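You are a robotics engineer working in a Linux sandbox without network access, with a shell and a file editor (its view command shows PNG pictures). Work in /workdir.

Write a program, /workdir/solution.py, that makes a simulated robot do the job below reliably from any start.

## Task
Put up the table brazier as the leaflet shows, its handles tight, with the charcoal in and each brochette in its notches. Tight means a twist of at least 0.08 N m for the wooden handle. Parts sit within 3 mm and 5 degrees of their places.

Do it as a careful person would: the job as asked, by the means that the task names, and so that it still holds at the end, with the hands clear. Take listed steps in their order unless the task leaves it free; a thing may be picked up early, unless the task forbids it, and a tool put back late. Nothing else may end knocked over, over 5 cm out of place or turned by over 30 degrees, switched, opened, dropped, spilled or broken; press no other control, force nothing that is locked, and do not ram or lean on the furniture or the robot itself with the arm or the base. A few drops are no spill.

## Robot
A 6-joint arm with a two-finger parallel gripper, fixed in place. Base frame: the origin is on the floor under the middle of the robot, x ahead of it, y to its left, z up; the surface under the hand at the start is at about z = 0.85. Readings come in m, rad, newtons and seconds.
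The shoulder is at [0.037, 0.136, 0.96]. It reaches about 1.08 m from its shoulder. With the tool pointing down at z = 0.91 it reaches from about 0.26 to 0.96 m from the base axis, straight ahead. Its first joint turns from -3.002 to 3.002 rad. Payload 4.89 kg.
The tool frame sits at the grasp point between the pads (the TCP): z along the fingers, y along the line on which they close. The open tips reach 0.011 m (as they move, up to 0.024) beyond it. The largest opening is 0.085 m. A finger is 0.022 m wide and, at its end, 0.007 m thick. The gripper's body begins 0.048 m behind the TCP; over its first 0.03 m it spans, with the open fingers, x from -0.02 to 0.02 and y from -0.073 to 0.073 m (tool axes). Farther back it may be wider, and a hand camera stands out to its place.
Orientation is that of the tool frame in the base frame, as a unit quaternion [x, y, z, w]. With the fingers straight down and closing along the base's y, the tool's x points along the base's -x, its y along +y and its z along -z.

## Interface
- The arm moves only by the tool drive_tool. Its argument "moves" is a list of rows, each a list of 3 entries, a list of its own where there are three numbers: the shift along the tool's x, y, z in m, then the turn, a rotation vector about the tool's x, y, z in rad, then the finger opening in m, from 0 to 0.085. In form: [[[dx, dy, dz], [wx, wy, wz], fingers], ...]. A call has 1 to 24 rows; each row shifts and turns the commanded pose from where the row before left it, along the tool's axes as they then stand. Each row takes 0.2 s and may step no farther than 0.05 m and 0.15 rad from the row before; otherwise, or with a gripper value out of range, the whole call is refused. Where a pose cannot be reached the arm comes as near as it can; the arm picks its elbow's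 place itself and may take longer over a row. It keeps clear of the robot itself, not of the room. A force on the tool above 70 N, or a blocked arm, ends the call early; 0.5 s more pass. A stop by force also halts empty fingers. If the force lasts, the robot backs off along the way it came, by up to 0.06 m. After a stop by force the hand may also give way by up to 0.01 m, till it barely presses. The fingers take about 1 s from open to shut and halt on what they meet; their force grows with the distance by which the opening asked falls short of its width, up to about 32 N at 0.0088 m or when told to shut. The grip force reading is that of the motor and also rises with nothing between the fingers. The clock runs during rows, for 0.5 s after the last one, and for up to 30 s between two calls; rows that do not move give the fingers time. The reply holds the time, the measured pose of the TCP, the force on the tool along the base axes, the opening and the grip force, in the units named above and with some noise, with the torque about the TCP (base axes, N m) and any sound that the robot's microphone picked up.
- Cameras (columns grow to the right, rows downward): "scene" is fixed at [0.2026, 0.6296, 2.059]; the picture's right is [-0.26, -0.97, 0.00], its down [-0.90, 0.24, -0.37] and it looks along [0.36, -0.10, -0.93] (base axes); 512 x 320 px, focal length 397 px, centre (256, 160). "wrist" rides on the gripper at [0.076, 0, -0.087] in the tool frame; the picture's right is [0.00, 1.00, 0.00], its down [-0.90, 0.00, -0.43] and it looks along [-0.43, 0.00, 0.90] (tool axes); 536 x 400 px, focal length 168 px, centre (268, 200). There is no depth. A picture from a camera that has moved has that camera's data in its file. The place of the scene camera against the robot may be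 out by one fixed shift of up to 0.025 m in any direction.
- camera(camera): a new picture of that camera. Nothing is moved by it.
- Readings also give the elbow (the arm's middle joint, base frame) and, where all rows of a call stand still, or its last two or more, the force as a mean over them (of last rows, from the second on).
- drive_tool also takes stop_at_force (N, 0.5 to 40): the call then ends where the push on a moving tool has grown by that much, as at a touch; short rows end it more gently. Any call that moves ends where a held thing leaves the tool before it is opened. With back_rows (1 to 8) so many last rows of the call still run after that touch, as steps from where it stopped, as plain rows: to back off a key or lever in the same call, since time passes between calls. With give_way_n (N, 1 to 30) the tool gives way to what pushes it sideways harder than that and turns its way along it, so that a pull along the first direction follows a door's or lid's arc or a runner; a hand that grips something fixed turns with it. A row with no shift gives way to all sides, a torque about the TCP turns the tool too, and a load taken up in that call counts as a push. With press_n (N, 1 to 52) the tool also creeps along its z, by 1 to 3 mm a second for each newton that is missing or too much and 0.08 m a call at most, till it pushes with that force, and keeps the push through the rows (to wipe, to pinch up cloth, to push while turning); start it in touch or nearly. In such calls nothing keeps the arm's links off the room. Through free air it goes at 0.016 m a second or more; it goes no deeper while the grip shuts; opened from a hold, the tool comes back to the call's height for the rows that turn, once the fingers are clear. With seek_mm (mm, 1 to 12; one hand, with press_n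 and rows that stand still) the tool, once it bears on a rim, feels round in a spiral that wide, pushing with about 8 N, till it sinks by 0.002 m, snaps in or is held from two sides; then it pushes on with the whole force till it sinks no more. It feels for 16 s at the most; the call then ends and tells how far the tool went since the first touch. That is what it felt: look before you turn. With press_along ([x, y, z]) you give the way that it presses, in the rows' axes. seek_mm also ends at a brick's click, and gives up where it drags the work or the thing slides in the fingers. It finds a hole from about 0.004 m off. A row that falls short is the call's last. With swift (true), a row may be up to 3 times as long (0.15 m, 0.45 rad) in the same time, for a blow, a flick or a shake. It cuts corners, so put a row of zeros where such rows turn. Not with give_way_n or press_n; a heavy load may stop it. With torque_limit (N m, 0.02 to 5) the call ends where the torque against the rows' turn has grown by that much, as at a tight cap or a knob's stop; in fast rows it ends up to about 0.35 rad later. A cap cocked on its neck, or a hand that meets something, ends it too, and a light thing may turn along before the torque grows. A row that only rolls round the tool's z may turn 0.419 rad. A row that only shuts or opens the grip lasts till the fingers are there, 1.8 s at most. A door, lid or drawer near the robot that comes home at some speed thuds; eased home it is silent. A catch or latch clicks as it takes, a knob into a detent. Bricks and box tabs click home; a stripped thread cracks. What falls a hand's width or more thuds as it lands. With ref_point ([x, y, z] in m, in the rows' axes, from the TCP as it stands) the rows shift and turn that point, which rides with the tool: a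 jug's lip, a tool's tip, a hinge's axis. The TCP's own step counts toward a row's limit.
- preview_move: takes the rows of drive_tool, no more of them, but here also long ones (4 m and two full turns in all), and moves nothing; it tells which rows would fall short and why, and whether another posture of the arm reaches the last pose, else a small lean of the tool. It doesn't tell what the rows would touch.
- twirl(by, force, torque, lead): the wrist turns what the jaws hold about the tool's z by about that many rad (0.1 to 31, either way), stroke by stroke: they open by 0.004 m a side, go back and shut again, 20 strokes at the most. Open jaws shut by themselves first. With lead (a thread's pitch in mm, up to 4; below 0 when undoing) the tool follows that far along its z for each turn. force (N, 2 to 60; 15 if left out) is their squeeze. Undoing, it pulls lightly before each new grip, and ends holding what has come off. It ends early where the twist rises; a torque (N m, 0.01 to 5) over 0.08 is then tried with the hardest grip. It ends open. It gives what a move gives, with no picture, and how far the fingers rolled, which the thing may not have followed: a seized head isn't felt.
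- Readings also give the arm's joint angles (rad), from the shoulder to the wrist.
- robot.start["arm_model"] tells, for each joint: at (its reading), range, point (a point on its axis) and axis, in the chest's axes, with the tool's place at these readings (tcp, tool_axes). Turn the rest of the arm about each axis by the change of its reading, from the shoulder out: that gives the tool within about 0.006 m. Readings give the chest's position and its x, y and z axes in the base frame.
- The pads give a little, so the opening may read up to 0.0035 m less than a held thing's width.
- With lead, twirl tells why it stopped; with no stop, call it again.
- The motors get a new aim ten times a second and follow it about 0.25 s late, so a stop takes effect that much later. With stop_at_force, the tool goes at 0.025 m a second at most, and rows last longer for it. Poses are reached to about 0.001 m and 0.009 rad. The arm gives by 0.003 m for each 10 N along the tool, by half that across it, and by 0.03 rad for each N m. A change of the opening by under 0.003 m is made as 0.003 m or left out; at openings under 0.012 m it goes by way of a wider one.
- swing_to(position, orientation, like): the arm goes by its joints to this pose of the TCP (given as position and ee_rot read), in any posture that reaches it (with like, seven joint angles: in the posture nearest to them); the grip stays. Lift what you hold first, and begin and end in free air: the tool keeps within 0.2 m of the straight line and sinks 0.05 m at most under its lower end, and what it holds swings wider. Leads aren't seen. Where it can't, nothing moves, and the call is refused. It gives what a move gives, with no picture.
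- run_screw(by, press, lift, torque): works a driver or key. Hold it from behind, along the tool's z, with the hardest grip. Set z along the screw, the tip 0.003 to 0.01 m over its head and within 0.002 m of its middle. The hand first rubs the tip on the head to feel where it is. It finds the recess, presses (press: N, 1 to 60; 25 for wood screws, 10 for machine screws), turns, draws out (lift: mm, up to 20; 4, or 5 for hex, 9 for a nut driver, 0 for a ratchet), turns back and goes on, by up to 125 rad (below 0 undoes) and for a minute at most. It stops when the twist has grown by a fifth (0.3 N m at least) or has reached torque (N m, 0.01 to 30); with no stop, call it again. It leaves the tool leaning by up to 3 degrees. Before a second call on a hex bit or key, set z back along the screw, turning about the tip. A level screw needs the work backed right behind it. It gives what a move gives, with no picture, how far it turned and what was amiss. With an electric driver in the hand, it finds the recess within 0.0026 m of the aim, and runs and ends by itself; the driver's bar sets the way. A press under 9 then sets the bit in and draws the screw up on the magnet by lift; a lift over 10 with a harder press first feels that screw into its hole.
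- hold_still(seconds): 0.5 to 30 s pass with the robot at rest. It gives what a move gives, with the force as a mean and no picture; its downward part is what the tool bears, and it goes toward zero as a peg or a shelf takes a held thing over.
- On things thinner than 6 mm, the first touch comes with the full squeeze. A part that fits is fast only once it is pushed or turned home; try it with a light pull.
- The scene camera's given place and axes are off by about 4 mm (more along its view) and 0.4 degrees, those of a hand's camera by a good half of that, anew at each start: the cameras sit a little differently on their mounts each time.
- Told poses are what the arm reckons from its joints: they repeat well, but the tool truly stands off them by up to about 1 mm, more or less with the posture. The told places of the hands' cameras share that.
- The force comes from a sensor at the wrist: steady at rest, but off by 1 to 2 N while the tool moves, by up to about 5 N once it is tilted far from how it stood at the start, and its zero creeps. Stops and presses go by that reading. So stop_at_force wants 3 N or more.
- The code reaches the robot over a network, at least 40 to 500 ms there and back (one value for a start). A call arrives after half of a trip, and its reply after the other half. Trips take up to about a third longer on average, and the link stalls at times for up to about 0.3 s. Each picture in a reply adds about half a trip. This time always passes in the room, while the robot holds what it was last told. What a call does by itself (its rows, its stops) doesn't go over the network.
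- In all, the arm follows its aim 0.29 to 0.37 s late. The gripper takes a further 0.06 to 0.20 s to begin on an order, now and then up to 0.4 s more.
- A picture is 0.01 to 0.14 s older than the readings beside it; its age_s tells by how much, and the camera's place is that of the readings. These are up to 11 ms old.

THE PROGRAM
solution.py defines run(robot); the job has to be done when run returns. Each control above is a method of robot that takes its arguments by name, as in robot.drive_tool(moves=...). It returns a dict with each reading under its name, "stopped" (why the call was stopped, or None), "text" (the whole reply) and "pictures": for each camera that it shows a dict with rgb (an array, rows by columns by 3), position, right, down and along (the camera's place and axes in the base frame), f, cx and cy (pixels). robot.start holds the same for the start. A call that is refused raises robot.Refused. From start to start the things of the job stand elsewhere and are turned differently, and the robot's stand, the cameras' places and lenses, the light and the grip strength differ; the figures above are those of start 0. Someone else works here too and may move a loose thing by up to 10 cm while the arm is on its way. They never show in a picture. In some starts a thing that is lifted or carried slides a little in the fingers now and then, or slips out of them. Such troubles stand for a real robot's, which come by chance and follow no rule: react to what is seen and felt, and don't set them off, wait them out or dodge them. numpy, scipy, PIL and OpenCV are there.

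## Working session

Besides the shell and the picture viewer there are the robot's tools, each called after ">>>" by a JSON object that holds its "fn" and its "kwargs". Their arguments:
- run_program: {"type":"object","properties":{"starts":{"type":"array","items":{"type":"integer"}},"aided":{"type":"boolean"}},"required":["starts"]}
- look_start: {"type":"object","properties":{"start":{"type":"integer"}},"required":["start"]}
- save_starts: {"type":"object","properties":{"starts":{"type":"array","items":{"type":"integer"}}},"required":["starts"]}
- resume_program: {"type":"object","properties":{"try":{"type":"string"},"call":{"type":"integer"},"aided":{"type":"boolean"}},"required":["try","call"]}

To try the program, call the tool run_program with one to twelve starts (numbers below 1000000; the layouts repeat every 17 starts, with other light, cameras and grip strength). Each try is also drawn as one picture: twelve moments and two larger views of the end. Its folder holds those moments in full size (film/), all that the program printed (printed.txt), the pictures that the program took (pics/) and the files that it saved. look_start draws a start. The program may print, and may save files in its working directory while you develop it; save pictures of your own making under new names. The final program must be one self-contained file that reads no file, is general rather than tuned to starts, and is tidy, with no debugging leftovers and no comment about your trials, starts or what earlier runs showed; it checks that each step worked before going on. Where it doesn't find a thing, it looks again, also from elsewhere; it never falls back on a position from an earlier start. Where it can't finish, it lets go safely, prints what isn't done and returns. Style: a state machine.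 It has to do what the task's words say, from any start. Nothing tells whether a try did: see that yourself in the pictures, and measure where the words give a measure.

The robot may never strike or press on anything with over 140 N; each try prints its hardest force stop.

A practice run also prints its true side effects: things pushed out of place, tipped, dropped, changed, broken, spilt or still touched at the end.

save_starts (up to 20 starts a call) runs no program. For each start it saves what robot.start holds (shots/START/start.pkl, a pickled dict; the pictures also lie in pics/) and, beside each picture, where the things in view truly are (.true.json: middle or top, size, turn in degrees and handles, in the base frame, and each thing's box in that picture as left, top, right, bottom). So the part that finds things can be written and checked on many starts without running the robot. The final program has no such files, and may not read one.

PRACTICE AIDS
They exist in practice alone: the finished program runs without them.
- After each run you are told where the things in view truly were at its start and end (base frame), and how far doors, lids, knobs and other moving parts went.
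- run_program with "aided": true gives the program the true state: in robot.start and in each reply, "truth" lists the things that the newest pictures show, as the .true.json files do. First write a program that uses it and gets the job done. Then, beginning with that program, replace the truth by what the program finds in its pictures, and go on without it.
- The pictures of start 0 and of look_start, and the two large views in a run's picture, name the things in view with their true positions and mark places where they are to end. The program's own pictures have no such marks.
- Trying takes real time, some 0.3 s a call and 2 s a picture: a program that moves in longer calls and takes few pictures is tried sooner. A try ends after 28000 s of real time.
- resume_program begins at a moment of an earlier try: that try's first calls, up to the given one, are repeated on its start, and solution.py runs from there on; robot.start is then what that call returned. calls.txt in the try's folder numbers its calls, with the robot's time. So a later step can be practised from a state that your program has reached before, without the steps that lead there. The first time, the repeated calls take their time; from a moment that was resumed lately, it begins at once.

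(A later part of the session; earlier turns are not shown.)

```bash
cd /workdir && cat src/90_job.py
```

```text
# ---------------------------------------------------------------- the job

FREE_STRIDE, LADEN_STRIDE, NEAR_STRIDE = 0.045, 0.028, 0.008
TOUCH = 4  # newtons
TWIST = 0.2  # newton metres
PITCH = 1.25  # millimetres
MOST_OFFSET, MOST_TILT = 2.6 * MM, 4.3 * DEG  # of a part in its place
LEAST_MATCH, CLEAR_MATCH = 0.9, 1.5  # of the board in the scene picture
ASIDE = (-15 * DEG, 60 * DEG)  # bearings at which the arm may be out of the scene camera's way
MOST_SETBACKS, MOST_PLANS, MOST_DRAGS = 14, 28, 6  # for any one step
SURVEYS = (((-0.13, 0.04), (-0.42, -0.21, 0, 0.22, 0.46), 0.26, 0),
           ((-0.25, -0.08, 0.1), (-0.5, -0.3, -0.1, 0.1, 0.3, 0.52), 0.22, 2.6),
           ((-0.22, -0.04, 0.13), (-0.45, -0.27, -0.09, 0.09, 0.27, 0.45), 0.2, -1.5))


class Setback(Exception):
    """Something did not go as planned."""


class Lost(Setback):
    """A part is not where it should be."""


State = enum.Enum("State", "LOCATE CALIBRATE SURVEY CHOOSE SEARCH EXAMINE DRAG PICK CARRY SET TIGHTEN RELEASE "
                           "CHECK RECOVER REVIEW FINISH DONE")


class Job:
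    """The state machine; each state has a method of its name that returns the next state."""

    def __init__(self, robot):
        self.robot = robot
        self.arm = Arm(robot)
        self.home = self.arm.tool
        self.site = None
        self.step = None
        self.part = None
        self.plan = None
        self.taken = None
        self.hold = None
        self.views = []
        self.failed = []
        self.doubted = []
        self.reviews = {FIRST_BROCHETTE: (CHARCOAL, *PLATES), None: BROCHETTES}
        self.setbacks = collections.Counter()
        self.plans = collections.Counter()
        self.drags = collections.Counter()

    # ------------------------------------------------------------ moving and looking

    def route(self):
        if self.hold is None:
            return Route(self.arm.chain, self.site.room(), self.arm.opening)
        return Route(self.arm.chain, self.site.room(self.part), self.arm.width, Thing(self.part.shape, self.hold))

    def planner(self):
        return Planner(self.arm.chain, self.site.room(self.part), self.part.kind, self.failed)

    def move(self, path, stride, **options):
        if not self.arm.follow(path, stride, **options):
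            raise Setback(f"the arm did not get through ({self.arm.reply['stopped'] or 'out of reach'})")

    def travel(self, tools):
        """Goes round everything to the first of the tool poses that can be reached; tells if there was one."""
        route = self.route()
        legs = next(filter(None, (route.plan(self.arm.aim, tool) for tool in tools)), [])
        for leg in legs:
            self.move(leg, FREE_STRIDE if self.hold is None else LADEN_STRIDE)
        return bool(legs)

    def swing_aside(self, bearing):
        """Swings the arm round its foot to a bearing, a little higher than it started."""
        first, now = (math.atan2(tool[1, 3], tool[0, 3]) for tool in (self.home, self.arm.aim))
        path = [turn(EZ, angle - first) @ raised(self.home, 0.05) for angle in np.linspace(now, bearing, 12)]
        self.move(path, FREE_STRIDE)

    def overview(self):
        return board_guess(View(self.robot.camera(camera="scene")["pictures"]["scene"]))

    def look_at(self, points, distance, earlier=(), yaw=None):
        """A list with a view of the points from a new side, or an empty one if there is no way to get it."""
        eyes = [view.eye for view in earlier]
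        tools = viewpoints(self.route(), self.arm.opening, self.arm.aim, points, distance, eyes, yaw)
        return [self.arm.look()] if self.travel(itertools.islice(tools, 8)) else []

    def look_over(self, at, xs, ys, distance=0.26, yaw=0):
        """Views from above of patches of the table, along the axes of a pose on the board."""
        patches = [grid(at @ shift(x, y, 0.01), (-0.08, 0.08), (-0.12, 0.12), 0.04)
                   for k, x in enumerate(xs) for y in ys[::(-1) ** k]]
        views = [view for patch in patches for view in self.look_at(patch, distance, yaw=yaw)]
        if not views:
            raise Setback("there is no view of that part of the table")
        return views

    def study(self, part, earlier=()):
        """Two close views of a part, each from a new side."""
        points = part.points
        views = []
        for _ in range(2):
            views += self.look_at(points[::max(1, len(points) // 60)], 0.135 + 0.35 * part.shape.radius, [*earlier, *views])
        if not views:
            raise Setback(f"there is no view of the {part.kind.name}")
        return views

    # ------------------------------------------------------------ getting to know the work place

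    def locate(self):
        """Finds the board in the scene picture, then the frame with the hand camera, at each try from elsewhere."""
        self.arm.grip(WIDE_OPEN)
        if self.site and not self.travel([self.home]):
            raise Setback("there is no way up from the table")
        guesses = [self.overview()]
        for bearing in ASIDE:
            if guesses[-1][0] < CLEAR_MATCH or self.site:
                self.swing_aside(bearing)
                guesses.append(self.overview())
        score, board = max(guesses, key=lambda guess: guess[0])
        if score < LEAST_MATCH:
            raise Setback("the board is not to be seen")
        self.site = Site(board)
        self.views = self.look_over(board, (-0.03,), (-0.1, 0, 0.1), yaw=SURVEYS[self.setbacks[None] % len(SURVEYS)][3])
        if not self.site.find_frame(self.views):
            raise Setback("the frame is not to be seen")
        return State.CALIBRATE

    def calibrate(self):
        """Fits the frame and the camera's mount together; a touch on the frame's floor gives the height."""
        arm, frame, views = self.arm, self.site.frame, self.views
        for y, yaw in ((-0.07, 0), (-0.07, 2.2), (0.07, 0.4), (0.07, -1.8)):
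            views += self.look_at(grid(frame.pose @ shift(0, y, 0.002), (-0.05, 0.05), (-0.08, 0.08), 0.02), 0.17, yaw=yaw)
        self.site.lay(fit(FRAME, frame.pose, views, (), belief(10, (0.02, 0.02, 3)), recalibrate=True))
        arm.grip(0.03)
        touch = frame.pose @ shift(-0.02, -0.02, fingertip(arm.opening)) @ DOWNWARD
        if not self.travel([raised(touch, 0.015)]) or arm.feel(raised(touch, -0.015), TOUCH, 1 * MM):
            raise Setback("the frame's floor was not felt")
        rise = arm.tool[2, 3] - fingertip(arm.width) - frame.pose[2, 3]
        self.move([raised(touch, 0.05)], LADEN_STRIDE)
        for view in views:
            view.camera = view.camera @ inverse(CAMERA_MOUNT) @ shift(z=-rise) @ CAMERA_MOUNT
        firmness = belief((10, 10, 0.05), (0.02, 0.02, 3))
        self.site.lay(fit(FRAME, raised(frame.pose, rise), views, (), firmness, recalibrate=True))
        arm.correction = inverse(views[0].told) @ views[0].camera
        return State.SURVEY

    def survey(self):
        """Looks over the whole board and the table round it for the loose parts, each time from elsewhere."""
        site = self.site
        self.arm.grip(WIDE_OPEN)
        xs, ys, distance, yaw = SURVEYS[site.surveys % len(SURVEYS)]
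        views = self.look_over(site.board.pose, xs, ys, distance, yaw)
        site.surveys += 1
        site.take_white(views)
        site.track(views)
        site.audit(views)
        for kind in KINDS:
            site.find(kind, views, grid(site.board.pose, (-0.36, 0.24), (-0.62, 0.68), 4 * MM))
        return State.CHOOSE

    def search(self):
        """Looks for a part round where it was last, and else all over the table."""
        site, lost = self.site, self.part
        if lost is None:
            return State.SURVEY
        site.parts.remove(lost)
        self.part = None
        self.arm.grip(WIDE_OPEN)
        around = pose((*lost.middle[:2], site.board.pose[2, 3]), site.board.pose[:3, :3])
        views = self.look_over(around, (-0.07, 0.07), (-0.08, 0.08), 0.22)
        site.track(views)
        site.find(lost.kind, views, grid(around, (-0.17, 0.17), (-0.17, 0.17), 4 * MM))
        return State.SURVEY if site.missing(lost.kind) else State.CHOOSE

    # ------------------------------------------------------------ one part after the other

    def choose(self):
        """Takes the first step that is not done, and the handiest part for it."""
        self.step = next(iter(self.site.undone()), None)
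        if self.step in self.reviews:
            return State.REVIEW
        if self.step is None:
            return State.FINISH
        seat, kind = self.site.seat(self.step), STEPS[self.step].kind

        def effort(part):
            distance, (x, y, z) = part.misfit(seat)[0], carry(inverse(self.site.frame.pose), part.points).T
            in_the_way = ((abs(x) < 0.065) & (abs(y) < 0.18) & (z > -5 * MM)).any()
            return distance > 0.025, not in_the_way, part.setbacks, part.tilt(seat) > 0.3, distance

        loose = [part for part in self.site.parts if part.kind is kind and part.step is None]
        self.part = min(loose, key=effort, default=None)
        if self.part is None:
            self.site.phantoms.clear()
            raise Lost(f"one {kind.name} is missing")
        return State.EXAMINE

    def examine(self):
        """Measures how the part lies and plans what to do with it."""
        site, part, seat = self.site, self.part, self.site.seat(self.step)
        self.plans[self.step] += 1
        if self.plans[self.step] > MOST_PLANS:
            return State.FINISH
        self.views = []
        for _ in range(2):
            self.views = self.study(part, self.views)
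            site.track(self.views)
            if site.measure(part, self.views, seat if part.misfit(seat)[0] < 6 * MM else None) > LEAST_MERIT:
                break
        else:
            site.phantoms.append(part.middle)
            raise Lost(f"the {part.kind.name} is not where it was")
        planner = self.planner()
        self.plan = planner.plan(part.pose, site.seat(self.step), () if self.on_stud() else part.kind.rests)
        if self.plan.pick.cost > DOUBTFUL:
            self.plan = min(self.plan, planner.spill(part.pose), key=lambda plan: plan.pick.cost)
        misses = sum(norm((plan.pick.at - part.pose)[:3, 3]) < 5 * MM for plan in self.failed)
        awkward = self.plan.pick.cost + 6 * misses > DOUBTFUL or planner.room.cover(part.points)
        return State.DRAG if awkward else State.PICK

    def drag(self):
        """Presses lightly on a part that is hard to take, with the shut fingers, and slides it to where
        there is more room. If that promises nothing, the part is taken as it lies."""
        arm, site, part, planner = self.arm, self.site, self.part, self.planner()
        self.drags[self.step] += 1
        limit = np.inf if self.plan.cost == np.inf or planner.room.cover(part.points) else DOUBTFUL
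        choices = (1 + 2 * (self.drags[self.step] // 3)) * (self.drags[self.step] <= MOST_DRAGS)
        drags = list(itertools.islice(planner.drags(part.pose, functools.partial(site.slides, part), limit), choices))
        if self.plan.cost < np.inf and (self.on_stud() or not drags):
            return State.PICK
        if not drags:
            raise Setback(f"there is no way to take the {part.kind.name}")
        tool, way = drags[-1]
        arm.grip(0)
        if not self.travel([raised(tool, APPROACH)]) or arm.feel(raised(tool, -10 * MM), TOUCH):
            raise Setback(f"the fingers do not get onto the {part.kind.name}")
        start = arm.tool[:3, 3]
        arm.follow([pose(way) @ arm.aim], 3 * MM, press_n=5, press_along=(-part.face @ arm.tool[:3, :3]).tolist())
        way, room = (arm.tool[:3, 3] - start) * (1, 1, 0), site.room(part)
        starts = [room.settle(part.shape, pose(share * way) @ part.pose) for share in (0.93, 0.7, 0.45, 0.2)] + [part.pose]
        part.pose = starts[0]
        arm.follow([raised(arm.tool, APPROACH)], NEAR_STRIDE)
        arm.grip(0.04)
        part.pose = site.refine(part.kind, starts, self.study(part), site.things(part), room)[1]
        return State.EXAMINE

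    def pick(self):
        """Comes up to the part, makes sure that it is still there, grips it and lifts it."""
        arm, part, grasp, stand = self.arm, self.part, self.plan.grasp, self.plan.pick
        part.pose = stand.at
        arm.grip(stand.opening)
        if not self.travel([backed_off(stand.tool)]):
            raise Setback(f"there is no way to the {part.kind.name}")
        if not self.site.confirm(part, arm.look(), self.views):
            raise Setback(f"the {part.kind.name} has been moved")
        tool = part.pose @ grasp.reach
        self.move([backed_off(tool, 0.8 * APPROACH), tool], 3 * MM, stop_at_force=7)
        arm.trim(tool)
        self.hold = self.taken = nudge(between(arm.tool, tool) * (1, 0, 1, 0, 1, 0)) @ inverse(grasp.tool)
        arm.grip(max(grasp.width - part.kind.squeeze, 0))
        if grasp.tip is not None:
            self.move([part.pose @ grasp.tip @ grasp.tool], 3 * MM)
        self.check_grip()
        if self.on_stud():
            return State.TIGHTEN
        self.move([raised(arm.aim, stand.lift + 6 * MM)], NEAR_STRIDE)
        return State.CARRY

    def on_stud(self):
        """Whether the part is a handle that sits on its stud already; lifting it might lift the frame."""
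        return self.part.kind is KNOB and self.part.misfit(self.site.seat(self.step))[0] < 0.01

    def holding(self):
        width = self.plan.grasp.width
        return max(width - 4.5 * MM, self.arm.opening + 1.2 * MM) < self.arm.width < width + 2.5 * MM

    def check_grip(self):
        if not self.holding():
            raise Setback(f"the {self.part.kind.name} is not in the fingers")

    def sight(self):
        """Looks at the part in the fingers and corrects the hold; returns the view."""
        self.check_grip()
        view = self.arm.look()
        self.hold = self.site.held(self.part, self.taken, self.arm.width, view)
        self.part.pose = self.arm.tool @ self.hold
        return view

    def carry(self):
        """Brings the part over its place."""
        self.sight()
        place = self.plan.place
        if not self.travel([raised(place.at, place.lift + 10 * MM) @ inverse(self.hold)]):
            raise Setback(f"there is no way to carry the {self.part.kind.name}")
        return State.SET

    def lower(self, target):
        """Lines the held part up over the target and lowers it till it rests; returns how high it stays.
        A handle that lands on its stud feels round for it."""
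        arm, seated = self.arm, target @ inverse(self.hold)
        self.move([raised(seated, self.plan.place.lift)], NEAR_STRIDE)
        arm.trim(raised(seated, self.plan.place.lift))
        if arm.feel(raised(arm.aim, seated[2, 3] + 10 * MM - arm.tool[2, 3]), TOUCH, 3 * MM):
            arm.trim(raised(seated, 10 * MM))
        beyond = 1.5 * MM if self.part.kind.round else 8 * MM
        arm.feel(raised(arm.aim, seated[2, 3] - beyond - arm.tool[2, 3]), TOUCH, 1 * MM)
        if self.part.kind is KNOB and arm.tool[2, 3] - seated[2, 3] > KNOB.snag:
            arm.drive([arm.aim] * 2, press_n=8, seek_mm=4)
        self.check_grip()
        return arm.tool[2, 3] - seated[2, 3]

    def back_out(self, target, height):
        """Lifts a part that has caught. A plate is first pushed a little, and the torque tells which of
        its ends is caught; returns a shift along its length, away from that end."""
        arm, plate = self.arm, self.part.kind in PLATES
        if plate:
            arm.drive([arm.aim] * 4, press_n=3, press_along=(-arm.tool[2, :3]).tolist())
        pressed = arm.torque
        self.move([raised(arm.aim, self.plan.place.lift + 10 * MM - height)], NEAR_STRIDE)
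        return plate * math.copysign(2.2 * MM, (pressed - arm.torque) @ target[:3, 1])

    def set(self):
        """Sets the part down. If it catches on the way, lifts it and looks again, and goes
        more or less by where that look shows the thing that is to bear it."""
        site, part, place, aside = self.site, self.part, self.plan.place.at, 0
        for trust in (0.4, 0.7, 0, 1):
            view = self.sight()
            target = blend(place, site.drift(site.bearer(self.step)[0], view) @ place, trust) if self.plan.final else place
            height = self.lower(target @ shift(aside))
            if height < part.kind.snag or not self.plan.final:
                part.pose = target if self.plan.final else site.room(part).settle(part.shape, target)
                return State.TIGHTEN if part.kind is KNOB and self.plan.final else State.RELEASE
            aside += self.back_out(target, height)
        raise Setback(f"the {part.kind.name} does not go into its place")

    def tighten(self):
        """Screws the handle down until its twist holds."""
        arm, self.hold = self.arm, None
        for _ in range(3):
            arm.twirl(by=25, torque=TWIST, lead=PITCH)
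            if "torque asked" in (arm.reply["stopped"] or ""):
                return State.RELEASE
        raise Setback("the handle does not get tight")

    def release(self):
        """Opens the fingers and draws them back."""
        arm = self.arm
        arm.grip(max(self.plan.place.opening, arm.opening))
        self.hold = None
        self.move([backed_off(arm.aim)], NEAR_STRIDE)
        return State.CHECK if self.plan.final else State.EXAMINE

    def check(self):
        """Looks whether the part has stayed in its place; a doubt is settled by more views."""
        site, part, views = self.site, self.part, []
        bearer = site.bearer(self.step)[0]
        for least in (SURE_MERIT, PLACED_MERIT):
            views += site.register(self.study(part, views))
            if bearer is not site.frame:
                site.follow(bearer, views)
            merit = site.measure(part, views, site.seat(self.step))
            distance, angle = part.misfit(site.seat(self.step))
            leeway = MOST_OFFSET if part in self.doubted else min(part.kind.leeway + 0.3 * MM * part.setbacks, MOST_OFFSET)
            if merit > least and distance < leeway and angle < MOST_TILT:
                part.step, self.failed, site.phantoms = self.step, [], []
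                return State.CHOOSE
        if merit < PLACED_MERIT:
            raise Lost(f"the {part.kind.name} is gone from its place")
        raise Setback(f"the {part.kind.name} is off its place by {distance / MM:.1f} mm and {angle / DEG:.1f} degrees")

    # ------------------------------------------------------------ trouble, and the end

    def setback(self, state, trouble):
        """Counts a setback and picks the state that deals with it."""
        if state is State.FINISH:
            return State.DONE
        self.setbacks[self.step] += 1
        if self.part:
            self.part.setbacks += 1
        if state in (State.PICK, State.CARRY, State.SET):
            self.failed.append(self.plan)
        if self.setbacks[self.step] > MOST_SETBACKS:
            return State.FINISH
        if self.step is None:
            return State.LOCATE if state is State.CALIBRATE else state
        return State.SEARCH if isinstance(trouble, Lost) else State.RECOVER

    def recover(self):
        """Parks what the hand still holds on the table, or else gets the hand clear."""
        arm, part = self.arm, self.part
        if self.hold is not None and self.holding():
            parking = self.planner().parking(self.plan)
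            if parking.cost < np.inf:
                self.plan = parking
                arm.follow([raised(arm.aim, 0.02)], NEAR_STRIDE)
                return State.CARRY
            self.put_down()
        dropped = self.hold is not None
        if dropped:
            part.pose = arm.tool @ self.hold
            arm.grip(self.plan.pick.opening)
            self.hold = None
        self.withdraw()
        if dropped:
            return State.SEARCH
        return State.CHOOSE if self.setbacks[self.step] % 3 else State.SURVEY

    def put_down(self):
        """Lowers what is held where it is, until it rests."""
        points = carry(self.arm.tool @ self.hold, self.part.shape.skin)
        self.arm.feel(raised(self.arm.aim, -self.site.room(self.part).above(points).min() - 1 * MM), TOUCH, 3 * MM)

    def withdraw(self):
        """Draws the hand back if it is close to anything."""
        if self.site.room().clearance(carry(self.arm.tool, hand(self.arm.width).skin)) < 12 * MM:
            self.arm.follow([backed_off(self.arm.aim)], NEAR_STRIDE)

    def review(self):
        """Looks over the brazier before the brochettes cover it, and at the end; what seems to have
        moved is checked anew."""
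        site = self.site
        self.arm.grip(WIDE_OPEN)
        views = site.register(self.look_over(site.frame.pose, (-0.06, 0.03), (-0.07, 0.07), 0.2))
        for part in site.parts:
            if part.kind in self.reviews[self.step] and part.step is not None and part not in self.doubted:
                seat = site.seat(part.step)
                merit = site.measure(part, views, seat)
                distance, angle = part.misfit(seat)
                if merit < LEAST_MERIT or distance > MOST_OFFSET or angle > MOST_TILT:
                    self.doubted.append(part)
                    self.part, self.step, part.step = part, part.step, None
                    return State.CHECK
        del self.reviews[self.step]
        return State.CHOOSE

    def finish(self):
        """Lets go, takes the hand away and tells what is not done."""
        if self.hold is not None:
            self.put_down()
            self.arm.grip(self.plan.place.opening)
            self.hold = None
        undone = self.site.undone() if self.site else range(len(STEPS))
        print("not done: " + ", ".join(STEPS[step].kind.name for step in undone) if undone else "the brazier is put up")
        if self.site:
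            self.withdraw()
            self.travel([raised(self.arm.aim, 0.08), self.home])
        return State.DONE


def run(robot):
    job = Job(robot)
    state = State.LOCATE
    while state is not State.DONE:
        try:
            state = getattr(job, state.name.lower())()
        except (Setback, robot.Refused, ValueError, IndexError) as trouble:
            print(f"{state.name.lower()}: {trouble}")
            state = job.setback(state, trouble)
```

```bash
cd /workdir && grep -n "" runs/040_start1010/printed.txt | tail -80
```

```text
1:603 step 16 CARRY DROP at [  32 -187  104]
2:624 step 16 PICK the arm did not get through (stopped in row 16: the force on the tool changed by as much as was asked; the com
3:654 step 16 CHECK the pepper brochette is off its place by 2.1 mm and 0.3 degrees
4:731 step 17 CARRY the arm did not get through (stopped in row 5: the held thing left the tool; the commanded pose is now the mea
5:762 step 17 CARRY the arm did not get through (out of reach)
6:783 step 17 EXAMINE the pepper brochette is not where it was
7:830 step 17 CHOOSE one pepper brochette is missing
8:851 step 17 CHOOSE one pepper brochette is missing
9:898 step 17 EXAMINE the pepper brochette is not where it was
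10:944 step 17 CHOOSE one pepper brochette is missing
11:965 step 17 CHOOSE one pepper brochette is missing
12:1012 step 17 EXAMINE the pepper brochette is not where it was
13:1058 step 17 CHOOSE one pepper brochette is missing
14:1079 step 17 CHOOSE one pepper brochette is missing
15:1126 step 17 EXAMINE the pepper brochette is not where it was
16:1172 step 17 CHOOSE one pepper brochette is missing
17:1203 step 17 PICK the arm did not get through (stopped in row 5: the held thing left the tool; the commanded pose is now the mea
18:1261 step 17 EXAMINE the pepper brochette is not where it was
19:not done: pepper brochette, chicken brochette, kefta brochette
20:end 1262 undone [17, 18, 19] t 4621
```

```bash
cd /workdir && cat dev/vb.sh; sed -n 1,400p runs/040_start1010/verbose.txt | awk '{print}' | grep -n -E "^(7[0-8][0-9]) " | head -120 | cut -c1-260; cat dev/drop.py
```

```text
#!/bin/bash
# vb.sh run from to
echo "== $1"; awk -v a=$2 -v b=$3 '{n=0; for(i=1;i<=3;i++) if($i ~ /^[0-9]+$/){n=$i;break}} n>=a && n<=b' /workdir/runs/$1/verbose.txt | grep -v "^   stop" | sed 's/notched side/S/; s/the arm did not get through//; s/; the commanded.*//' | cut -c1-135
130:719 step 17 pepper brochette [  27.2 -193.8   11.4] tilt 88 merit 0.60 plan 12.8 lean 31 final 1 err [1.6 0.2 0.4] t35 t 2439
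134:749 step 17 pepper brochette [ -19.5 -213.3    9.4] tilt 90 merit 0.61 plan 6.2 lean 15 final 1 err [-1.1  1.7 -0.7] t49 t 2562


# ======== dev: drop things on purpose at random moments
import random
_move=Job.move; _pick=Job.pick; _D=dict(seen=set(),left=None,rng=None)
def _pick2(self):
    r=_D['rng']=_D['rng'] or random.Random(repr(self.robot.start['position'])+SEED); _D['left']=None
    if self.step not in _D['seen'] and self.plan.final:
        _D['seen'].add(self.step)
        if r.random()<(PLATE if 8<=self.step<=11 else OTHER): _D['left']=r.choice([r.uniform(.015,.08),r.uniform(.05,.25),r.uniform(.05,.4)])
    return _pick(self)
def _move2(self,path,stride,**o):
    if self.hold is None or _D['left'] is None: return _move(self,path,stride,**o)
    fine=[blend(a,b,k/8) for a,b in zip([self.arm.aim]+list(path),path) for k in range(1,9)]
    d=np.cumsum([norm(a[:3,3]-b[:3,3]) for a,b in zip([self.arm.aim]+fine,fine)])
    if d[-1]<_D['left']: _D['left']-=d[-1]; return _move(self,path,stride,**o)
    _move(self,fine[:int(np.searchsorted(d,_D['left']))+1],stride,**o); _D['left']=None
    a=self.arm; was=a.opening; at=carry(inverse(self.site.board.pose)@a.tool@self.hold,self.part.shape.middle)
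    a.grip(a.width+.008); a.follow([raised(a.aim,.012)],.004); a.grip(was)
    raise Setback('DROP at %s'%(at*1e3).astype(int))
Job.move=_move2; Job.pick=_pick2
SEED='e'; PLATE=.3; OTHER=.13
```

```bash
cd /workdir && cat src/60_arm.py src/50_room.py
```

```text
# ---------------------------------------------------------------- the arm

class Chain:
    """The arm's kinematics, elbow up. A posture holds base, shoulder and elbow angles,
    then the pitch, roll and spin of the tool against the plane of the arm."""

    BALL = lathe([(1000, 0), (700, -700), (0, -1000)], sides=8)[:17]

    def __init__(self, start):
        model = start["arm_model"]
        points, axes = np.array(model["point"]), unit(model["axis"])
        side = axes[1]

        def length(first, second):
            link = points[second] - points[first]
            return norm(link - (link @ side) * side)

        self.foot = points[0] + start["chest position"]
        self.upper, self.fore = length(1, 3), length(3, 4)
        self.sideways = (points[5] - points[0]) @ side
        self.wrist = (points[5] - points[6]) @ axes[5]
        self.flange = norm(model["tcp"] - points[5] + self.wrist * axes[5])
        self.last_spin = model["range"][6][1]

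    def joints(self, posture):
        """Places of the elbow and of the three wrist joints, and the pose of the tool."""
        base, shoulder, elbow, pitch, roll, spin = posture
        plane = pose(self.foot) @ turn(EZ, base)
        first = self.upper * np.array([math.sin(shoulder), 0, math.cos(shoulder)])
        second = first + self.fore * np.array([math.sin(shoulder + elbow), 0, math.cos(shoulder + elbow)])
        third = second + self.sideways * EY
        head = plane @ pose(third) @ turn(EY, pitch) @ shift(x=self.wrist)
        tool = head @ turn(EX, roll) @ turn(EZ, spin) @ DOWNWARD @ shift(z=self.flange)
        return np.vstack([carry(plane, [first, second, third]), head[:3, 3]]), tool

    def tool(self, posture):
        return self.joints(posture)[1]

    def solve(self, tool, spare=0.2):
        """The posture that puts the tool at this pose, or None. The elbow has to be bent by the spare angle,
        and the wrist has to keep a third of that from its limits."""
        x, y, z = tool[:3, 3] - self.flange * tool[:3, 2] - self.foot
        radius = math.hypot(x, y)
        if radius < 0.3:
            return None
        base = math.atan2(y, x) - math.asin(self.sideways / radius)
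        axes = (turn(EZ, -base) @ tool @ DOWNWARD)[:3, :3]
        pitch, roll = math.atan2(axes[0, 2], axes[2, 2]), -math.asin(np.clip(axes[1, 2], -1, 1))
        spin = math.atan2(axes[1, 0], axes[1, 1])
        out = math.sqrt(radius ** 2 - self.sideways ** 2) - self.wrist * math.cos(pitch)
        up = z + self.wrist * math.sin(pitch)
        bend = (out ** 2 + up ** 2 - self.upper ** 2 - self.fore ** 2) / (2 * self.upper * self.fore)
        if not -0.85 < bend < math.cos(spare) or abs(spin) > self.last_spin - spare / 3 or abs(roll) > 1.25:
            return None
        elbow = math.acos(bend)
        shoulder = math.atan2(out, up) - math.atan2(self.fore * math.sin(elbow), self.upper + self.fore * bend)
        return np.array([base, shoulder, elbow, pitch, roll, spin]) if shoulder + elbow - pitch > spare / 3 - 1.1 else None

    def body(self, posture):
        """Points on the underside of the forearm and the wrist."""
        (elbow, first, second, third), tool = self.joints(posture)
        centres = [first + share * (elbow - first) for share in (0, 0.15, 0.3, 0.5)]
        centres += [(first + second) / 2, second, second + 0.3 * (second - third), third, third - 0.04 * tool[:3, 2]]
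        return (np.array(centres)[:, None] + 0.052 * self.BALL).reshape(-1, 3)


class Arm:
    """Drives the robot along poses and keeps its latest readings."""

    MOST_ROWS = 24
    LEAST_STEP = np.repeat((1 * MM, 0.5 * DEG), 3)

    def __init__(self, robot):
        self.robot = robot
        self.chain = Chain(robot.start)
        self.read(robot.start)
        self.aim = self.tool
        self.opening = min(self.width, WIDE_OPEN)
        self.correction = HOME

    def read(self, reply):
        self.reply = reply
        self.tool = pose(reply["position"], Rotation.from_quat(reply["ee_rot"]).as_matrix())
        self.width = reply["width"]
        self.torque = np.array(reply["wrist_torque"])

    def drive(self, poses, **options):
        """Runs one row for each pose; tells whether the call went through to its end."""
        steps = [between(a, b) for a, b in zip([self.aim] + poses, poses)]
        rows = [[step[:3].tolist(), step[3:].tolist(), float(self.opening)] for step in steps]
        self.read(self.robot.drive_tool(moves=rows, **options))
        error = between(poses[-1], self.tool)
        arrived = not self.reply["stopped"] and norm(error[:3]) < 5 * MM and norm(error[3:]) < 0.05
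        travelled = norm(np.sum(steps, axis=0)[:3]) > 0.06
        self.aim = blend(poses[-1], self.tool, 0.3 * travelled) if arrived else self.tool
        return arrived

    def follow(self, path, stride, **options):
        """Goes through the poses in rows of the stride at most, starting and stopping gently."""
        path = [self.aim] + list(path)
        steps = np.array([between(a, b) for a, b in zip(path, path[1:])])
        costs = np.maximum(norm(steps[:, :3]) / stride, norm(steps[:, 3:]) / min(4.5 * stride, 0.14))
        marks = np.r_[0, np.cumsum(costs + 1e-6)]
        calls = math.ceil(marks[-1] / (self.MOST_ROWS - 4))
        count = math.ceil(marks[-1] / calls) + 4
        ease = np.cumsum(np.minimum(np.minimum(np.arange(1, count + 1), np.arange(count, 0, -1)), 3))
        for call in range(calls):
            places = np.interp((call + ease / ease[-1]) / calls * marks[-1], marks, np.arange(len(path)))
            starts = np.minimum(places.astype(int), len(path) - 2)
            if not self.drive([blend(path[k], path[k + 1], at - k) for k, at in zip(starts, places)], **options):
                return False
        return True

    def trim(self, goal):
        """Takes out what the readings show is left between the tool and the goal, in the arm's least steps."""
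        for _ in range(2):
            step = np.trunc(between(self.tool, goal) / self.LEAST_STEP * 1.7).clip(-1, 1) * self.LEAST_STEP
            if step.any():
                self.drive([self.aim @ nudge(step)])

    def feel(self, goal, force, stride=2 * MM):
        """Goes slowly to the goal; tells whether it got there without a touch."""
        return self.follow([goal], stride, stop_at_force=force)

    def grip(self, opening):
        """Sets the fingers and waits for them."""
        if abs(opening - self.opening) > 0.5 * MM:
            self.opening = float(np.clip(opening, 0, WIDE_OPEN))
            self.drive([self.aim] * 3)

    def twirl(self, **options):
        """Turns what the fingers hold; they end open."""
        self.read(self.robot.twirl(**options))
        self.aim, self.opening = self.tool, self.width

    def look(self):
        picture = self.robot.camera(camera="wrist")["pictures"]["wrist"]
        return View(picture, self.correction, Thing(hand(self.width, whole=False), self.tool))


class Route:
    """Finds ways for the hand, and for what it holds, through a room."""

    MARGIN = 11 * MM

    def __init__(self, chain, room, opening, load=None):
        self.chain = chain
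        self.room = room
        self.points = hand(opening).skin
        if load is not None:
            self.points = np.vstack([self.points, load.points])
        self.droop = np.outer((np.arange(len(self.points)) >= len(hand(opening).skin)) * norm(self.points), -0.06 * EZ)

    def clearance(self, posture):
        points = carry(self.chain.tool(posture), self.points) + self.droop
        return self.room.clearance(np.vstack([points, self.chain.body(posture)]))

    def straight(self, start, goal):
        """Postures along the straight line between two poses of the tool, or None."""
        step = between(start, goal)
        count = 1 + int(max(norm(step[:3]) / (6 * MM), norm(step[3:]) / 0.04))
        postures = [self.chain.solve(start @ nudge(step * k / count), min(0.02 * k, 0.1)) for k in range(count + 1)]
        if any(posture is None for posture in postures) or np.abs(np.diff(postures, axis=0)).max() > 1:
            return None
        return postures

    @staticmethod
    def swing(start, goal):
        count = 2 + int(np.abs(goal - start) @ (0.8, 0.8, 0.5, 0.25, 0.25, 0.12) / (14 * MM))
        return list(np.linspace(start, goal, count))

    def exits(self, posture, retreat):
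        """Ways up from a posture, each with its length and its legs. They draw in toward the robot where
        the reach ends, and go on level, away from the back of the table, by the retreat."""
        tool = self.chain.tool(posture)
        inward = unit((self.chain.foot - tool[:3, 3]) * (1, 1, 0))
        yield 0, [[posture]]
        for height in (0.025, 0.05, 0.08, 0.12, 0.17, 0.25):
            ways = (self.straight(tool, pose(height * (EZ + share * inward)) @ tool) for share in (0, 0.2, 0.4, 0.7, 1.2))
            for way in itertools.islice(filter(None, ways), 1):
                yield height, [way]
                top = self.chain.tool(way[-1])
                level = retreat and self.straight(top, shift(-retreat) @ top)
                if level:
                    yield height + retreat, [way, level]

    def plan(self, start, goal):
        """Legs of tool poses that lead from the start to the goal clear of everything, or None."""
        inward = unit(self.chain.foot - start[:3, 3])
        starts = (self.chain.solve(pose(k * 2 * MM * inward) @ start, 0.02) for k in sorted(range(-30, 15), key=abs))
        ends = [next((posture for posture in starts if posture is not None), None), self.chain.solve(goal, 0.02)]
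        if any(posture is None for posture in ends):
            return None
        return self.search(ends, 0.2, 0) or self.search(ends, 0.04, 0.09)

    def search(self, ends, widening, retreat):
        """Tries ever higher ways; the clearance at either end has to widen to the margin at the given rate."""
        tools = [self.chain.tool(posture) for posture in ends]
        slack = [min(self.clearance(posture), self.MARGIN) - 1.6 * MM for posture in ends]

        def clear(legs):
            postures = [posture for leg in legs for posture in leg]
            for posture in postures[1::3] + postures[2::3] + postures[::3]:
                away = [norm(self.chain.tool(posture)[:2, 3] - end[:2, 3]) for end in tools]
                if self.clearance(posture) < min(self.MARGIN, *(room + widening * far for room, far in zip(slack, away))):
                    return False
            return True

        ups, downs = ([way for way in self.exits(posture, retreat) if clear(way[1])] for posture in ends)
        for (_, up), (_, down) in sorted(itertools.product(ups, downs), key=lambda pair: pair[0][0] + pair[1][0]):
            first, last = up[-1][-1], down[-1][-1]
            for bends in ([], [(0, -0.15, 0.15, 0, 0, 0)], [(0, -0.45, 0.55, 0, 0, 0)]):
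                stops = [first, *((first + last) / 2 + bend for bend in bends), last]
                swings = [self.swing(a, b) for a, b in zip(stops, stops[1:])]
                if all(self.chain.solve(self.chain.tool(stop), 0.01) is not None for stop in stops[1:-1]) and clear(swings):
                    legs = up + swings + [leg[::-1] for leg in down[::-1]]
                    return [[self.chain.tool(posture) for posture in leg[1:]] for leg in legs if len(leg) > 1]
        return None


# ---------------------------------------------------------------- free space

class Room:
    """A height map of the table and the things on it, in the board's axes."""

    CELL = 1.5 * MM
    CORNER = np.array([-0.55, -0.9])
    CELLS = (667, 1200)
    GROWTH = (1, 1, 2, 4, 6)
    WIDEST = sum(GROWTH) * CELL

    def __init__(self, board, things):
        self.origin = board.pose
        self.back = inverse(board.pose)
        self.heights = np.full(self.CELLS, -BOARD_THICKNESS, np.float32)
        for thing in (board, *things):
            for solid in thing.shape.solids:
                self.add(carry(self.back @ thing.pose, solid))

    def add(self, solid):
        low, high = self.cell(solid.min(0)), self.cell(solid.max(0)) + 1
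        xs, ys = (self.CORNER[k] + np.arange(low[k], high[k], dtype=np.float32) * self.CELL for k in (0, 1))
        top, bottom = np.full((len(xs), len(ys)), solid[:, 2].max()), solid[:, 2].min()
        for a, b, c, d in np.unique(ConvexHull(solid).equations.round(6), axis=0):
            level = (0.4 * self.CELL * math.hypot(a, b) - a * xs[:, None] - b * ys - d) / math.copysign(max(abs(c), 1e-6), c)
            top, bottom = (np.minimum(top, level), bottom) if math.copysign(1, c) > 0 else (top, np.maximum(bottom, level))
        patch = self.heights[low[0]:high[0], low[1]:high[1]]
        patch[:] = np.where(top >= bottom - 1e-5, np.maximum(patch, top), patch)

    def cell(self, local):
        return np.clip(np.rint((local[..., :2] - self.CORNER) / self.CELL), 0, np.subtract(self.CELLS, 1)).astype(int)

    def grown(self):
        maps = [self.heights]
        for cells in self.GROWTH:
            maps.append(cv2.dilate(maps[-1], cv2.getStructuringElement(cv2.MORPH_ELLIPSE, (2 * cells + 1,) * 2)))
        return np.stack(maps, -1)

    def above(self, points):
        """How high each point stands over what lies under it."""
        local = carry(self.back, points)
        cell = self.cell(local)
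        return local[..., 2] - self.heights[cell[..., 0], cell[..., 1]]

    def cover(self, points):
        """The share of the points that lie low down and well under something broad."""
        low = carry(self.back, points)[:, 2] < FRAME_HEIGHT - 6 * MM
        return (low & (self.above(points + 4 * MM * AROUND).max(0) < -14 * MM)).mean()

    def ground(self, points):
        """The points dropped onto what is broad enough to bear a part; none on tall things."""
        local = carry(self.back, points)
        heights = cv2.morphologyEx(self.heights, cv2.MORPH_OPEN, np.ones((23, 23)))[tuple(self.cell(local).T)]
        return carry(self.origin, np.c_[local[:, :2], heights][heights < 0.06])

    def clearance(self, points):
        """The least distance of the points from anything in the map, up to WIDEST; below zero, inside."""
        local = carry(self.back, points)
        cell = self.cell(local)
        gaps = local[..., 2:] - self.grown[cell[..., 0], cell[..., 1]]
        return np.minimum(gaps, np.cumsum((0,) + self.GROWTH) * self.CELL).max(-1).min(-1)

    def in_sight(self, eye, points):
        shares = np.geomspace(0.03, 1, 40)[:, None, None]
        return (self.above(points + shares * (eye - points)) > -1 * MM).all(0)

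    def settle(self, shape, at):
        """The pose in which the shape comes to rest here, tipping over an edge if it must."""
        middle = carry(at, shape.middle)
        points = carry(at, shape.skin) - middle
        tilt = np.eye(3)
        for step in (12, 6, 3, 1.5):
            tilts = np.array(leans((step, 2 * step), 8))[:, :3, :3] @ tilt
            needs = -self.above(points @ tilts.transpose(0, 2, 1) + middle).min(1)
            best = np.argmin(needs + 0.2 * MM * (np.arange(len(tilts)) > 0))
            tilt = tilts[best]
        return pose(middle + needs[best] * EZ, tilt) @ pose(-middle) @ at
```

```bash
cd /workdir && sed -n 125,175p runs/040_start1010/verbose.txt | cut -c1-230; sed -n 715,790p runs/040_start1010/calls.txt | cut -c1-170
```

```text
695 step 16 pepper brochette [-20.4 -17.4  85.3] tilt 90 merit 0.62 plan 4.4 lean 14 final 1  t 2369
   held 702 [ 0.1 -0.2  0.1] [0. 0.] sup 0.47 w 12.5 f 12 
   held 704 [ 0.1 -0.2  0.1] [0. 0.] sup 0.57 w 12.5 f 13 
   lower 707 h -0.2 drift [ 0.3  0.1 -0.1] off [ 0.2 -0.1]
   check 713 [ 0.8 -0.  -0. ] 0.1   true None None
719 step 17 pepper brochette [  27.2 -193.8   11.4] tilt 88 merit 0.60 plan 12.8 lean 31 final 1 err [1.6 0.2 0.4] t35 t 2439
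   held 729 [ 0.  -0.5  0. ] [ 0. -0.] sup 0.50 w 12.5 f 12 err [1.5 1.1 7.9] t35
   stop 731 stopped in row 5: the held thing left the too [-0.7  1.1  0.7]
!! 731 CARRY the arm did not get through (stopped in row 5: the held thing left the tool; the commanded pose is now the measured one)
749 step 17 pepper brochette [ -19.5 -213.3    9.4] tilt 90 merit 0.61 plan 6.2 lean 15 final 1 err [-1.1  1.7 -0.7] t49 t 2562
   held 758 [4.7 0.3 2.6] [ -0.  -13.7] sup 0.56 w 12.5 f 12 err [-2.1  2.4  1.3] t51
!! 762 CARRY the arm did not get through (out of reach)
   held 764 [-0.   0.4  0. ] [-0.  0.] sup 0.14 w 12.5 f 12 
   held 769 [-0.   0.2  0. ] [-0.  0.] sup 0.18 w 12.0 f 13 
   lower 772 h -2.1 drift [0. 0. 0.] off [ 0.3 -0.3]
!! 783 EXAMINE the pepper brochette is not where it was
survey 830 [('pepper brochette', 1)] [691.2 365.7 893.2] t 2827
!! 830 CHOOSE one pepper brochette is missing
survey 851 [('pepper brochette', 1)] [691.2 365.7 893.2] t 2911
!! 851 CHOOSE one pepper brochette is missing
survey 890 [] [691.2 365.7 893.2] t 3020
!! 898 EXAMINE the pepper brochette is not where it was
survey 944 [('pepper brochette', 1)] [691.2 365.7 893.2] t 3167
!! 944 CHOOSE one pepper brochette is missing
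survey 965 [('pepper brochette', 1)] [691.2 365.7 893.2] t 3240
!! 965 CHOOSE one pepper brochette is missing
survey 1004 [] [691.2 365.7 893.2] t 3364
!! 1012 EXAMINE the pepper brochette is not where it was
survey 1058 [('pepper brochette', 1)] [691.2 365.7 893.2] t 3570
!! 1058 CHOOSE one pepper brochette is missing
survey 1079 [('pepper brochette', 1)] [691.2 365.7 893.2] t 3692
!! 1079 CHOOSE one pepper brochette is missing
survey 1118 [] [691.2 365.7 893.2] t 3880
!! 1126 EXAMINE the pepper brochette is not where it was
survey 1172 [('pepper brochette', 1)] [691.2 365.7 893.2] t 4141
!! 1172 CHOOSE one pepper brochette is missing
survey 1193 [] [691.2 365.7 893.2] t 4255
1197 step 17 pepper brochette [-17.2 -21.5  97. ] tilt 80 merit 0.53 plan 7.9 lean 31 final 0  t 4289
   stop 1203 stopped in row 5: the held thing left the too [-1.6  0.5  0.4]
!! 1203 PICK the arm did not get through (stopped in row 5: the held thing left the tool; the commanded pose is now the measured one)
survey 1253 [] [691.2 365.7 893.2] t 4560
!! 1261 EXAMINE the pepper brochette is not where it was
715 1836.9 s drive_tool
716 1838.7 s drive_tool
717 1838.8 s camera
718 1845.0 s drive_tool
719 1845.2 s camera
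720 1848.1 s drive_tool
721 1851.5 s drive_tool
722 1854.3 s drive_tool
723 1854.5 s camera
724 1858.9 s drive_tool
725 1860.0 s drive_tool
726 1861.0 s drive_tool
727 1863.0 s drive_tool
728 1865.2 s drive_tool
729 1865.4 s camera
730 1868.9 s drive_tool
731 1870.5 s drive_tool
732 1872.3 s drive_tool
733 1875.1 s drive_tool
734 1877.3 s drive_tool
735 1881.3 s drive_tool
736 1881.5 s camera
737 1884.9 s drive_tool
738 1887.1 s drive_tool
739 1887.3 s camera
740 1890.9 s drive_tool
741 1891.0 s camera
742 1894.4 s drive_tool
743 1894.6 s camera
744 1912.9 s drive_tool
745 1913.1 s camera
746 1916.3 s drive_tool
747 1919.5 s drive_tool
748 1922.8 s drive_tool
749 1922.9 s camera
750 1926.4 s drive_tool
751 1929.0 s drive_tool
752 1932.5 s drive_tool
753 1935.9 s drive_tool
754 1936.1 s camera
755 1940.3 s drive_tool
756 1942.3 s drive_tool
757 1944.8 s drive_tool
758 1944.9 s camera
759 1948.6 s drive_tool
760 1951.6 s drive_tool
761 1955.2 s drive_tool
762 1957.9 s drive_tool
763 1960.5 s drive_tool
764 1960.7 s camera
765 1964.3 s drive_tool
766 1967.3 s drive_tool
767 1969.6 s drive_tool
768 1971.6 s drive_tool
769 1971.8 s camera
770 1974.4 s drive_tool
771 1976.4 s drive_tool
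772 1980.4 s drive_tool
773 1982.1 s drive_tool
774 1984.8 s drive_tool
775 1988.3 s drive_tool
776 1988.5 s camera
777 1993.5 s drive_tool
778 1993.7 s camera
779 1998.3 s drive_tool
780 1998.4 s camera
781 2001.9 s drive_tool
782 2005.7 s drive_tool
783 2005.9 s camera
784 2008.5 s drive_tool
785 2014.2 s drive_tool
786 2014.3 s camera
787 2018.2 s drive_tool
788 2018.3 s camera
789 2021.7 s drive_tool
790 2021.8 s camera
```

```bash
cd /workdir && cat dev/lib.py | head -80; cat dev/hook.py; cat dev/t53.py
```

```text
import glob,pickle,json,sys,time
for _f in sorted(glob.glob('/workdir/src/*.py')): exec(compile(open(_f).read(),_f,'exec'))
from PIL import Image, ImageDraw
np.set_printoptions(precision=4,suppress=True,linewidth=170)
def overlay(view,things,others=(),crop=None,s=2,gamma=0.75,label='',hand_too=False):
    I=Image.fromarray((255*(np.clip(view.image,0,255)/255.)**gamma).astype('u1'))
    crop=crop or (0,0,*I.size); I=I.crop(crop); I=I.resize((int(I.size[0]*s),int(I.size[1]*s)),Image.BICUBIC); d=ImageDraw.Draw(I)
    def dots(P,col):
        for u,w in (view.pixels(P)[0]+.5-crop[:2])*s: d.rectangle([u-.4,w-.4,u+.4,w+.4],fill=col)
    for t in things:
        tr=Tracing(t.shape,t.pose,view,[o for o in others if o is not t]); dots(carry(t.pose,tr.points),'cyan')
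    if hand_too:
        g=view.gripper; dots(carry(g.pose,g.shape.shown(carry(inverse(g.pose),view.eye))[0]),'yellow')
    d.text((3,3),label,fill='red'); return I
def cat(ims,cols,out='/workdir/v/o.png'):
    w=max(i.size[0] for i in ims);h=max(i.size[1] for i in ims)
    M=Image.new('RGB',(w*min(cols,len(ims)),h*((len(ims)+cols-1)//cols)))
    for k,i in enumerate(ims): M.paste(i,((k%cols)*w,(k//cols)*h))
    M.save(out)
def oldview(f,corr=HOME):
    d=pickle.load(open(f,'rb')); return View(d['pic'],corr,Thing(hand(d.get('width',0.085),False),pose(d['p'],d['R'])))
def truth_of(s):
    tr=json.load(open(glob.glob(f'/workdir/shots/{s}/pics/*scene.true.json')[0])); return tr if isinstance(tr,list) else tr['things']
def survey(s):
    d=pickle.load(open(f'/workdir/runs/009_start{s}/survey.pkl','rb'))
    vs=[View(v['pic'],HOME,Thing(hand(v['width'],False),v['tool'])) for v in d['views']]
    F=d['F'].copy(); dz=0.8922-F[2,3]; F[2,3]=0.8922; F[:3,:3]=np.eye(3)
    corr=inverse(CAMERA_MOUNT)@shift(z=-dz)@CAMERA_MOUNT
    for v in vs: v.camera=v.told@corr
    F=fit(FRAME,F,vs,(),belief((10,10,0.05),(0.02,0.02,3)),recalibrate=True)
    truth={}
    for v in d['views']:
        for t in v['truth']: truth[(t['name'],tuple(np.round(t['centre'],2)))]=t
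    return F,[v for v,w in zip(vs,d['views']) if w['tag']=='S'],[v for v,w in zip(vs,d['views']) if w['tag']=='C'],list(truth.values())
KN={k.name:k for k in KINDS}
def loadlog(run):
    return pickle.load(open(glob.glob(f'/workdir/runs/{run}/log.pkl')[0],'rb'))
def site_of(d):
    st=Site(d['board']); st.frame.pose=d['frame']; st.white=d['white']; st.surveys=d['surveyed']
    for n,p,s,b in d['parts']:
        q=Part(KN[n],p); q.step=s; q.setbacks=b; st.parts.append(q)
    return st
def view_of(e,corr=None):
    pic=dict(e['pic'],rgb=cv2.imdecode(e['png'],1))
    return View(pic,e['snap']['corr'] if corr is None else corr,Thing(hand(e['width'],False),e['tool']))
def looks(L,*states): return [e for e in L if e['kind']=='look' and (not states or e['state'] in states)]
def after(L,e): return next((x for x in L if x['kind']=='state' and x['call']>=e['call']),e)


# ======== dev hook
import pickle,time,base64,zlib
np.set_printoptions(precision=1,suppress=True,linewidth=170)
LOG=[]; VERB=[]; TQ=[]
def say(*a): VERB.append(' '.join(str(x) for x in a))
class Counted:
    def __init__(s,r): s._r=r; s.calls=CALL0; s.start=r.start; s.Refused=r.Refused; s.truth=r.start.get('truth')
    def __getattr__(s,n):
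        f=getattr(s._r,n)
        def g(**k):
            s.calls+=1; rep=f(**k)
            if rep.get('truth'): s.truth=rep['truth']
            if n!='camera': TQ.append(np.array(rep['wrist_torque']))
            if n!='camera' and rep.get('stopped'): say('   stop',s.calls,rep['stopped'][:45],np.array(rep['ft_force']))
            if n=='twirl': say('   twirl',rep.get('fingers rolled'),rep.get('strokes'),rep['position'][2],rep['wrist_torque'])
            if n!='camera' and 'sound' in rep['text'] : say('   text',s.calls,[l for l in rep['text'].split('\n') if 'sound' in l])
            return rep
        return g
def truth_near(robot,p):
    c=[x for x in robot.truth or [] if p.kind.name in x['name'] and norm(np.array(x['centre'])-p.middle)<0.025]
    return min(c,key=lambda x:norm(np.array(x['centre'])-p.middle),default=None)
def snap(job):
    st=job.site
    if st is None: return None
    return dict(board=st.board.pose,frame=st.frame.pose,white=st.white,surveyed=st.surveys,corr=job.arm.correction,aim=job.arm.aim,opening=job.arm.opening,
        parts=[(p.kind.name,p.pose,p.step,p.setbacks) for p in st.parts],part=st.parts.index(job.part) if job.part in st.parts else None,step=job.step,hold=job.hold,taken=job.taken,
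        plan=job.plan and job.plan.grasp and (job.plan.cost,tuple(job.plan.grasp),tuple(job.plan.pick),tuple(job.plan.place),job.plan.final))
def restore(job,d):
    K={k.name:k for k in KINDS}; st=job.site=Site(d['board']); st.frame.pose=d['frame']; st.white=d['white']; st.surveys=d['surveyed']
    job.arm.correction=d['corr']; job.arm.aim=d['aim']; job.arm.opening=d['opening']
    for n,p,s,b in d['parts']:
        q=Part(K[n],p); q.step=s; q.setbacks=b; st.parts.append(q)
    job.part=None if d['part'] is None else st.parts[d['part']]; job.step=d['step']; job.hold=d['hold']; job.taken=d.get('taken',d['hold'])
    job.plan=NO_PLAN
    if d['plan']: c,g,a,b,f=d['plan']; job.plan=Plan(c,next((x for k in ([job.part.kind] if job.part else KINDS) for x in k.grasps if np.allclose(x.reach,g[1]) and x.width==g[2]),Grasp(*g)),Stand(*a),Stand(*b),f)
RESUME=None; STOP=None; CALL0=0
def run(robot):
    t0=time.time(); robot=Counted(robot); job=Job(robot); state=State.LOCATE; cur=[state]
    LOG.append(dict(kind='start',call=0,state='',snap=None,start={k:robot.start[k] for k in ('arm_model','chest position')}))
    if RESUME:
        name,d=pickle.loads(zlib.decompress(base64.b64decode(RESUME))); restore(job,d); state=State[name]
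    look=job.arm.look
    def logged():
        pic=robot.camera(camera='wrist')['pictures']['wrist']; a=job.arm
        LOG.append(dict(kind='look',call=robot.calls,state=cur[0].name,pic={k:v for k,v in pic.items() if k!='rgb'},png=cv2.imencode('.png',np.asarray(pic['rgb']))[1],tool=a.tool,width=a.width,snap=snap(job),truth=robot.truth))
        return View(pic,a.correction,Thing(hand(a.width,whole=False),a.tool))
    job.arm.look=logged
    held=Site.held
    def err(p):
        tr=truth_near(robot,p); f=job.site.frame.pose[:3,3]; off=np.r_[np.round((f[:2]-(.642,.365))/.025)*.025+(.642,.365),.892]-f
        return '' if tr is None else 'err %s t%s'%((p.middle+off-tr['centre'])*1e3,tr['tilt'])
    def held2(s,part,taken,width,view):
        r=held(s,part,taken,width,view); d=between(inverse(taken),inverse(r)); P=job.arm.tool@r
        say('   held',robot.calls,d[:3]*1e3,d[3:5]/DEG,'sup %.2f w %.1f f %.0f'%(support(part.shape,P,[view],s.things(part)),width*1e3,job.arm.reply['finger_force']),err(Part(part.kind,P)))
        return r
    Site.held=held2
    lower=job.lower
    def lower2(target):
        h=lower(target); P=job.arm.tool@job.hold; say('   lower',robot.calls,'h %.1f'%(h*1e3),'drift',(target[:3,3]-job.plan.place.at[:3,3])*1e3,'off',(P[:2,3]-target[:2,3])*1e3); return h
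    job.lower=lower2
    back=job.back_out
    def back2(t,h):
        t0=job.arm.torque; r=back(t,h); say('   back',robot.calls,'aside %.1f'%(r*1e3),t0*100,job.arm.torque*100,TQ[-2]*100); return r
    job.back_out=back2
    try:
        while state is not State.DONE:
            cur[0]=state; LOG.append(dict(kind='state',call=robot.calls,state=state.name,snap=snap(job)))
            if STOP and STOP(job,state): break
            was=state
            try: state=getattr(job,state.name.lower())()
            except (Setback,robot.Refused) as e:
                print(robot.calls,'step',job.step,state.name,str(e)[:110]); say('!!',robot.calls,state.name,e); state=job.setback(state,e) if hasattr(job,'setback') else State.RECOVER
                continue
            p=job.part
            if was is State.EXAMINE:
                pl=job.plan; say(robot.calls,'step',job.step,p.kind.name,carry(inverse(job.site.board.pose),p.middle)*1e3,'tilt %.0f'%(angle_between(p.pose[:3,2],EZ)/DEG),'merit %.2f'%job.site.merit(p.kind,p.pose,job.views,job.site.things(p)),'plan %.1f lean %d final %d'%(pl.cost,angle_between(pl.pick.tool[:3,2],-EZ)/DEG if pl.grasp else 0,pl.final) if pl.grasp else 'NO PLAN',err(p),'t %.0f'%(time.time()-t0))
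            if was is State.CHECK:
                seat=job.site.frame.pose@STEPS[job.step].seat; FR0=shift(*np.round((job.site.frame.pose[:2,3]-(.642,.365))/.025)*.025+(.642,.365),.892); tr=truth_near(robot,p); fr=FR0
                say('   check',robot.calls,(p.middle-carry(seat,p.shape.middle))*1e3,'%.1f'%(p.misfit(seat)[1]/DEG),'grate' if p.kind is CHARCOAL else '',(job.site.seat(job.step)[:2,3]-seat[:2,3])*1e3 if p.kind is CHARCOAL else '','true',tr and (np.array(tr['centre'])-carry(fr@STEPS[job.step].seat,p.shape.middle))*1e3,tr and tr.get('tilt'))
            if was is State.REVIEW: say('review',robot.calls,state.name,job.step,[(q.step,round(q.misfit(job.site.seat(q.step))[0]*1e3,1),round(q.misfit(job.site.seat(q.step))[1]/DEG)) for q in job.site.parts if q.step is not None and q.step>1 and (q.step>13)==(p.kind in BROCHETTES)])
            if was is State.DRAG: say('drag',robot.calls)
            if was is State.SURVEY: say('survey',robot.calls,[(k.name,job.site.missing(k)) for k in KINDS if job.site.missing(k)],job.site.frame.pose[:3,3]*1e3,'t %.0f'%(time.time()-t0))
    finally:
        print('end',robot.calls,'undone',job.site and job.site.undone(),'t %.0f'%(time.time()-t0))
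        pickle.dump(LOG,open('log.pkl','wb')); open('verbose.txt','w').write('\n'.join(VERB)+'\n')
exec(open('/workdir/dev/lib.py').read())
np.set_printoptions(precision=1)
# t53 run calls... : looks with the current part overlaid
L=loadlog(sys.argv[1]); ims=[]
for c in map(int,sys.argv[2:]):
    e=min(looks(L),key=lambda e:abs(e['call']-c)); d=e['snap']; st=site_of(d); v=view_of(e); B=inverse(st.board.pose)
    p=st.parts[d['part']] if d['part'] is not None else None
    if p and d['hold'] is not None: p.pose=e['tool']@d['hold']
    u,w=v.pixels(p.middle)[0] if p else (268,200); u=int(np.clip(u,170,366)); w=int(np.clip(w,120,280))
    ims.append(overlay(v,[p] if p else [],st.things(p),crop=(u-170,w-120,u+170,w+120),s=1.25,label=f'{e["state"]} {e["call"]}'))
    if p: print(e['call'],e['state'],carry(B,p.middle)*1e3,'x',(B@p.pose)[:3,0]*100,'up',(B@p.pose)[:3,2]*100,[(carry(B,x['centre'])*1e3,x['tilt']) for x in e['truth'] or [] if p.kind.name in x['name'] and norm(p.middle-x['centre'])<.07])
cat(ims,4)
```

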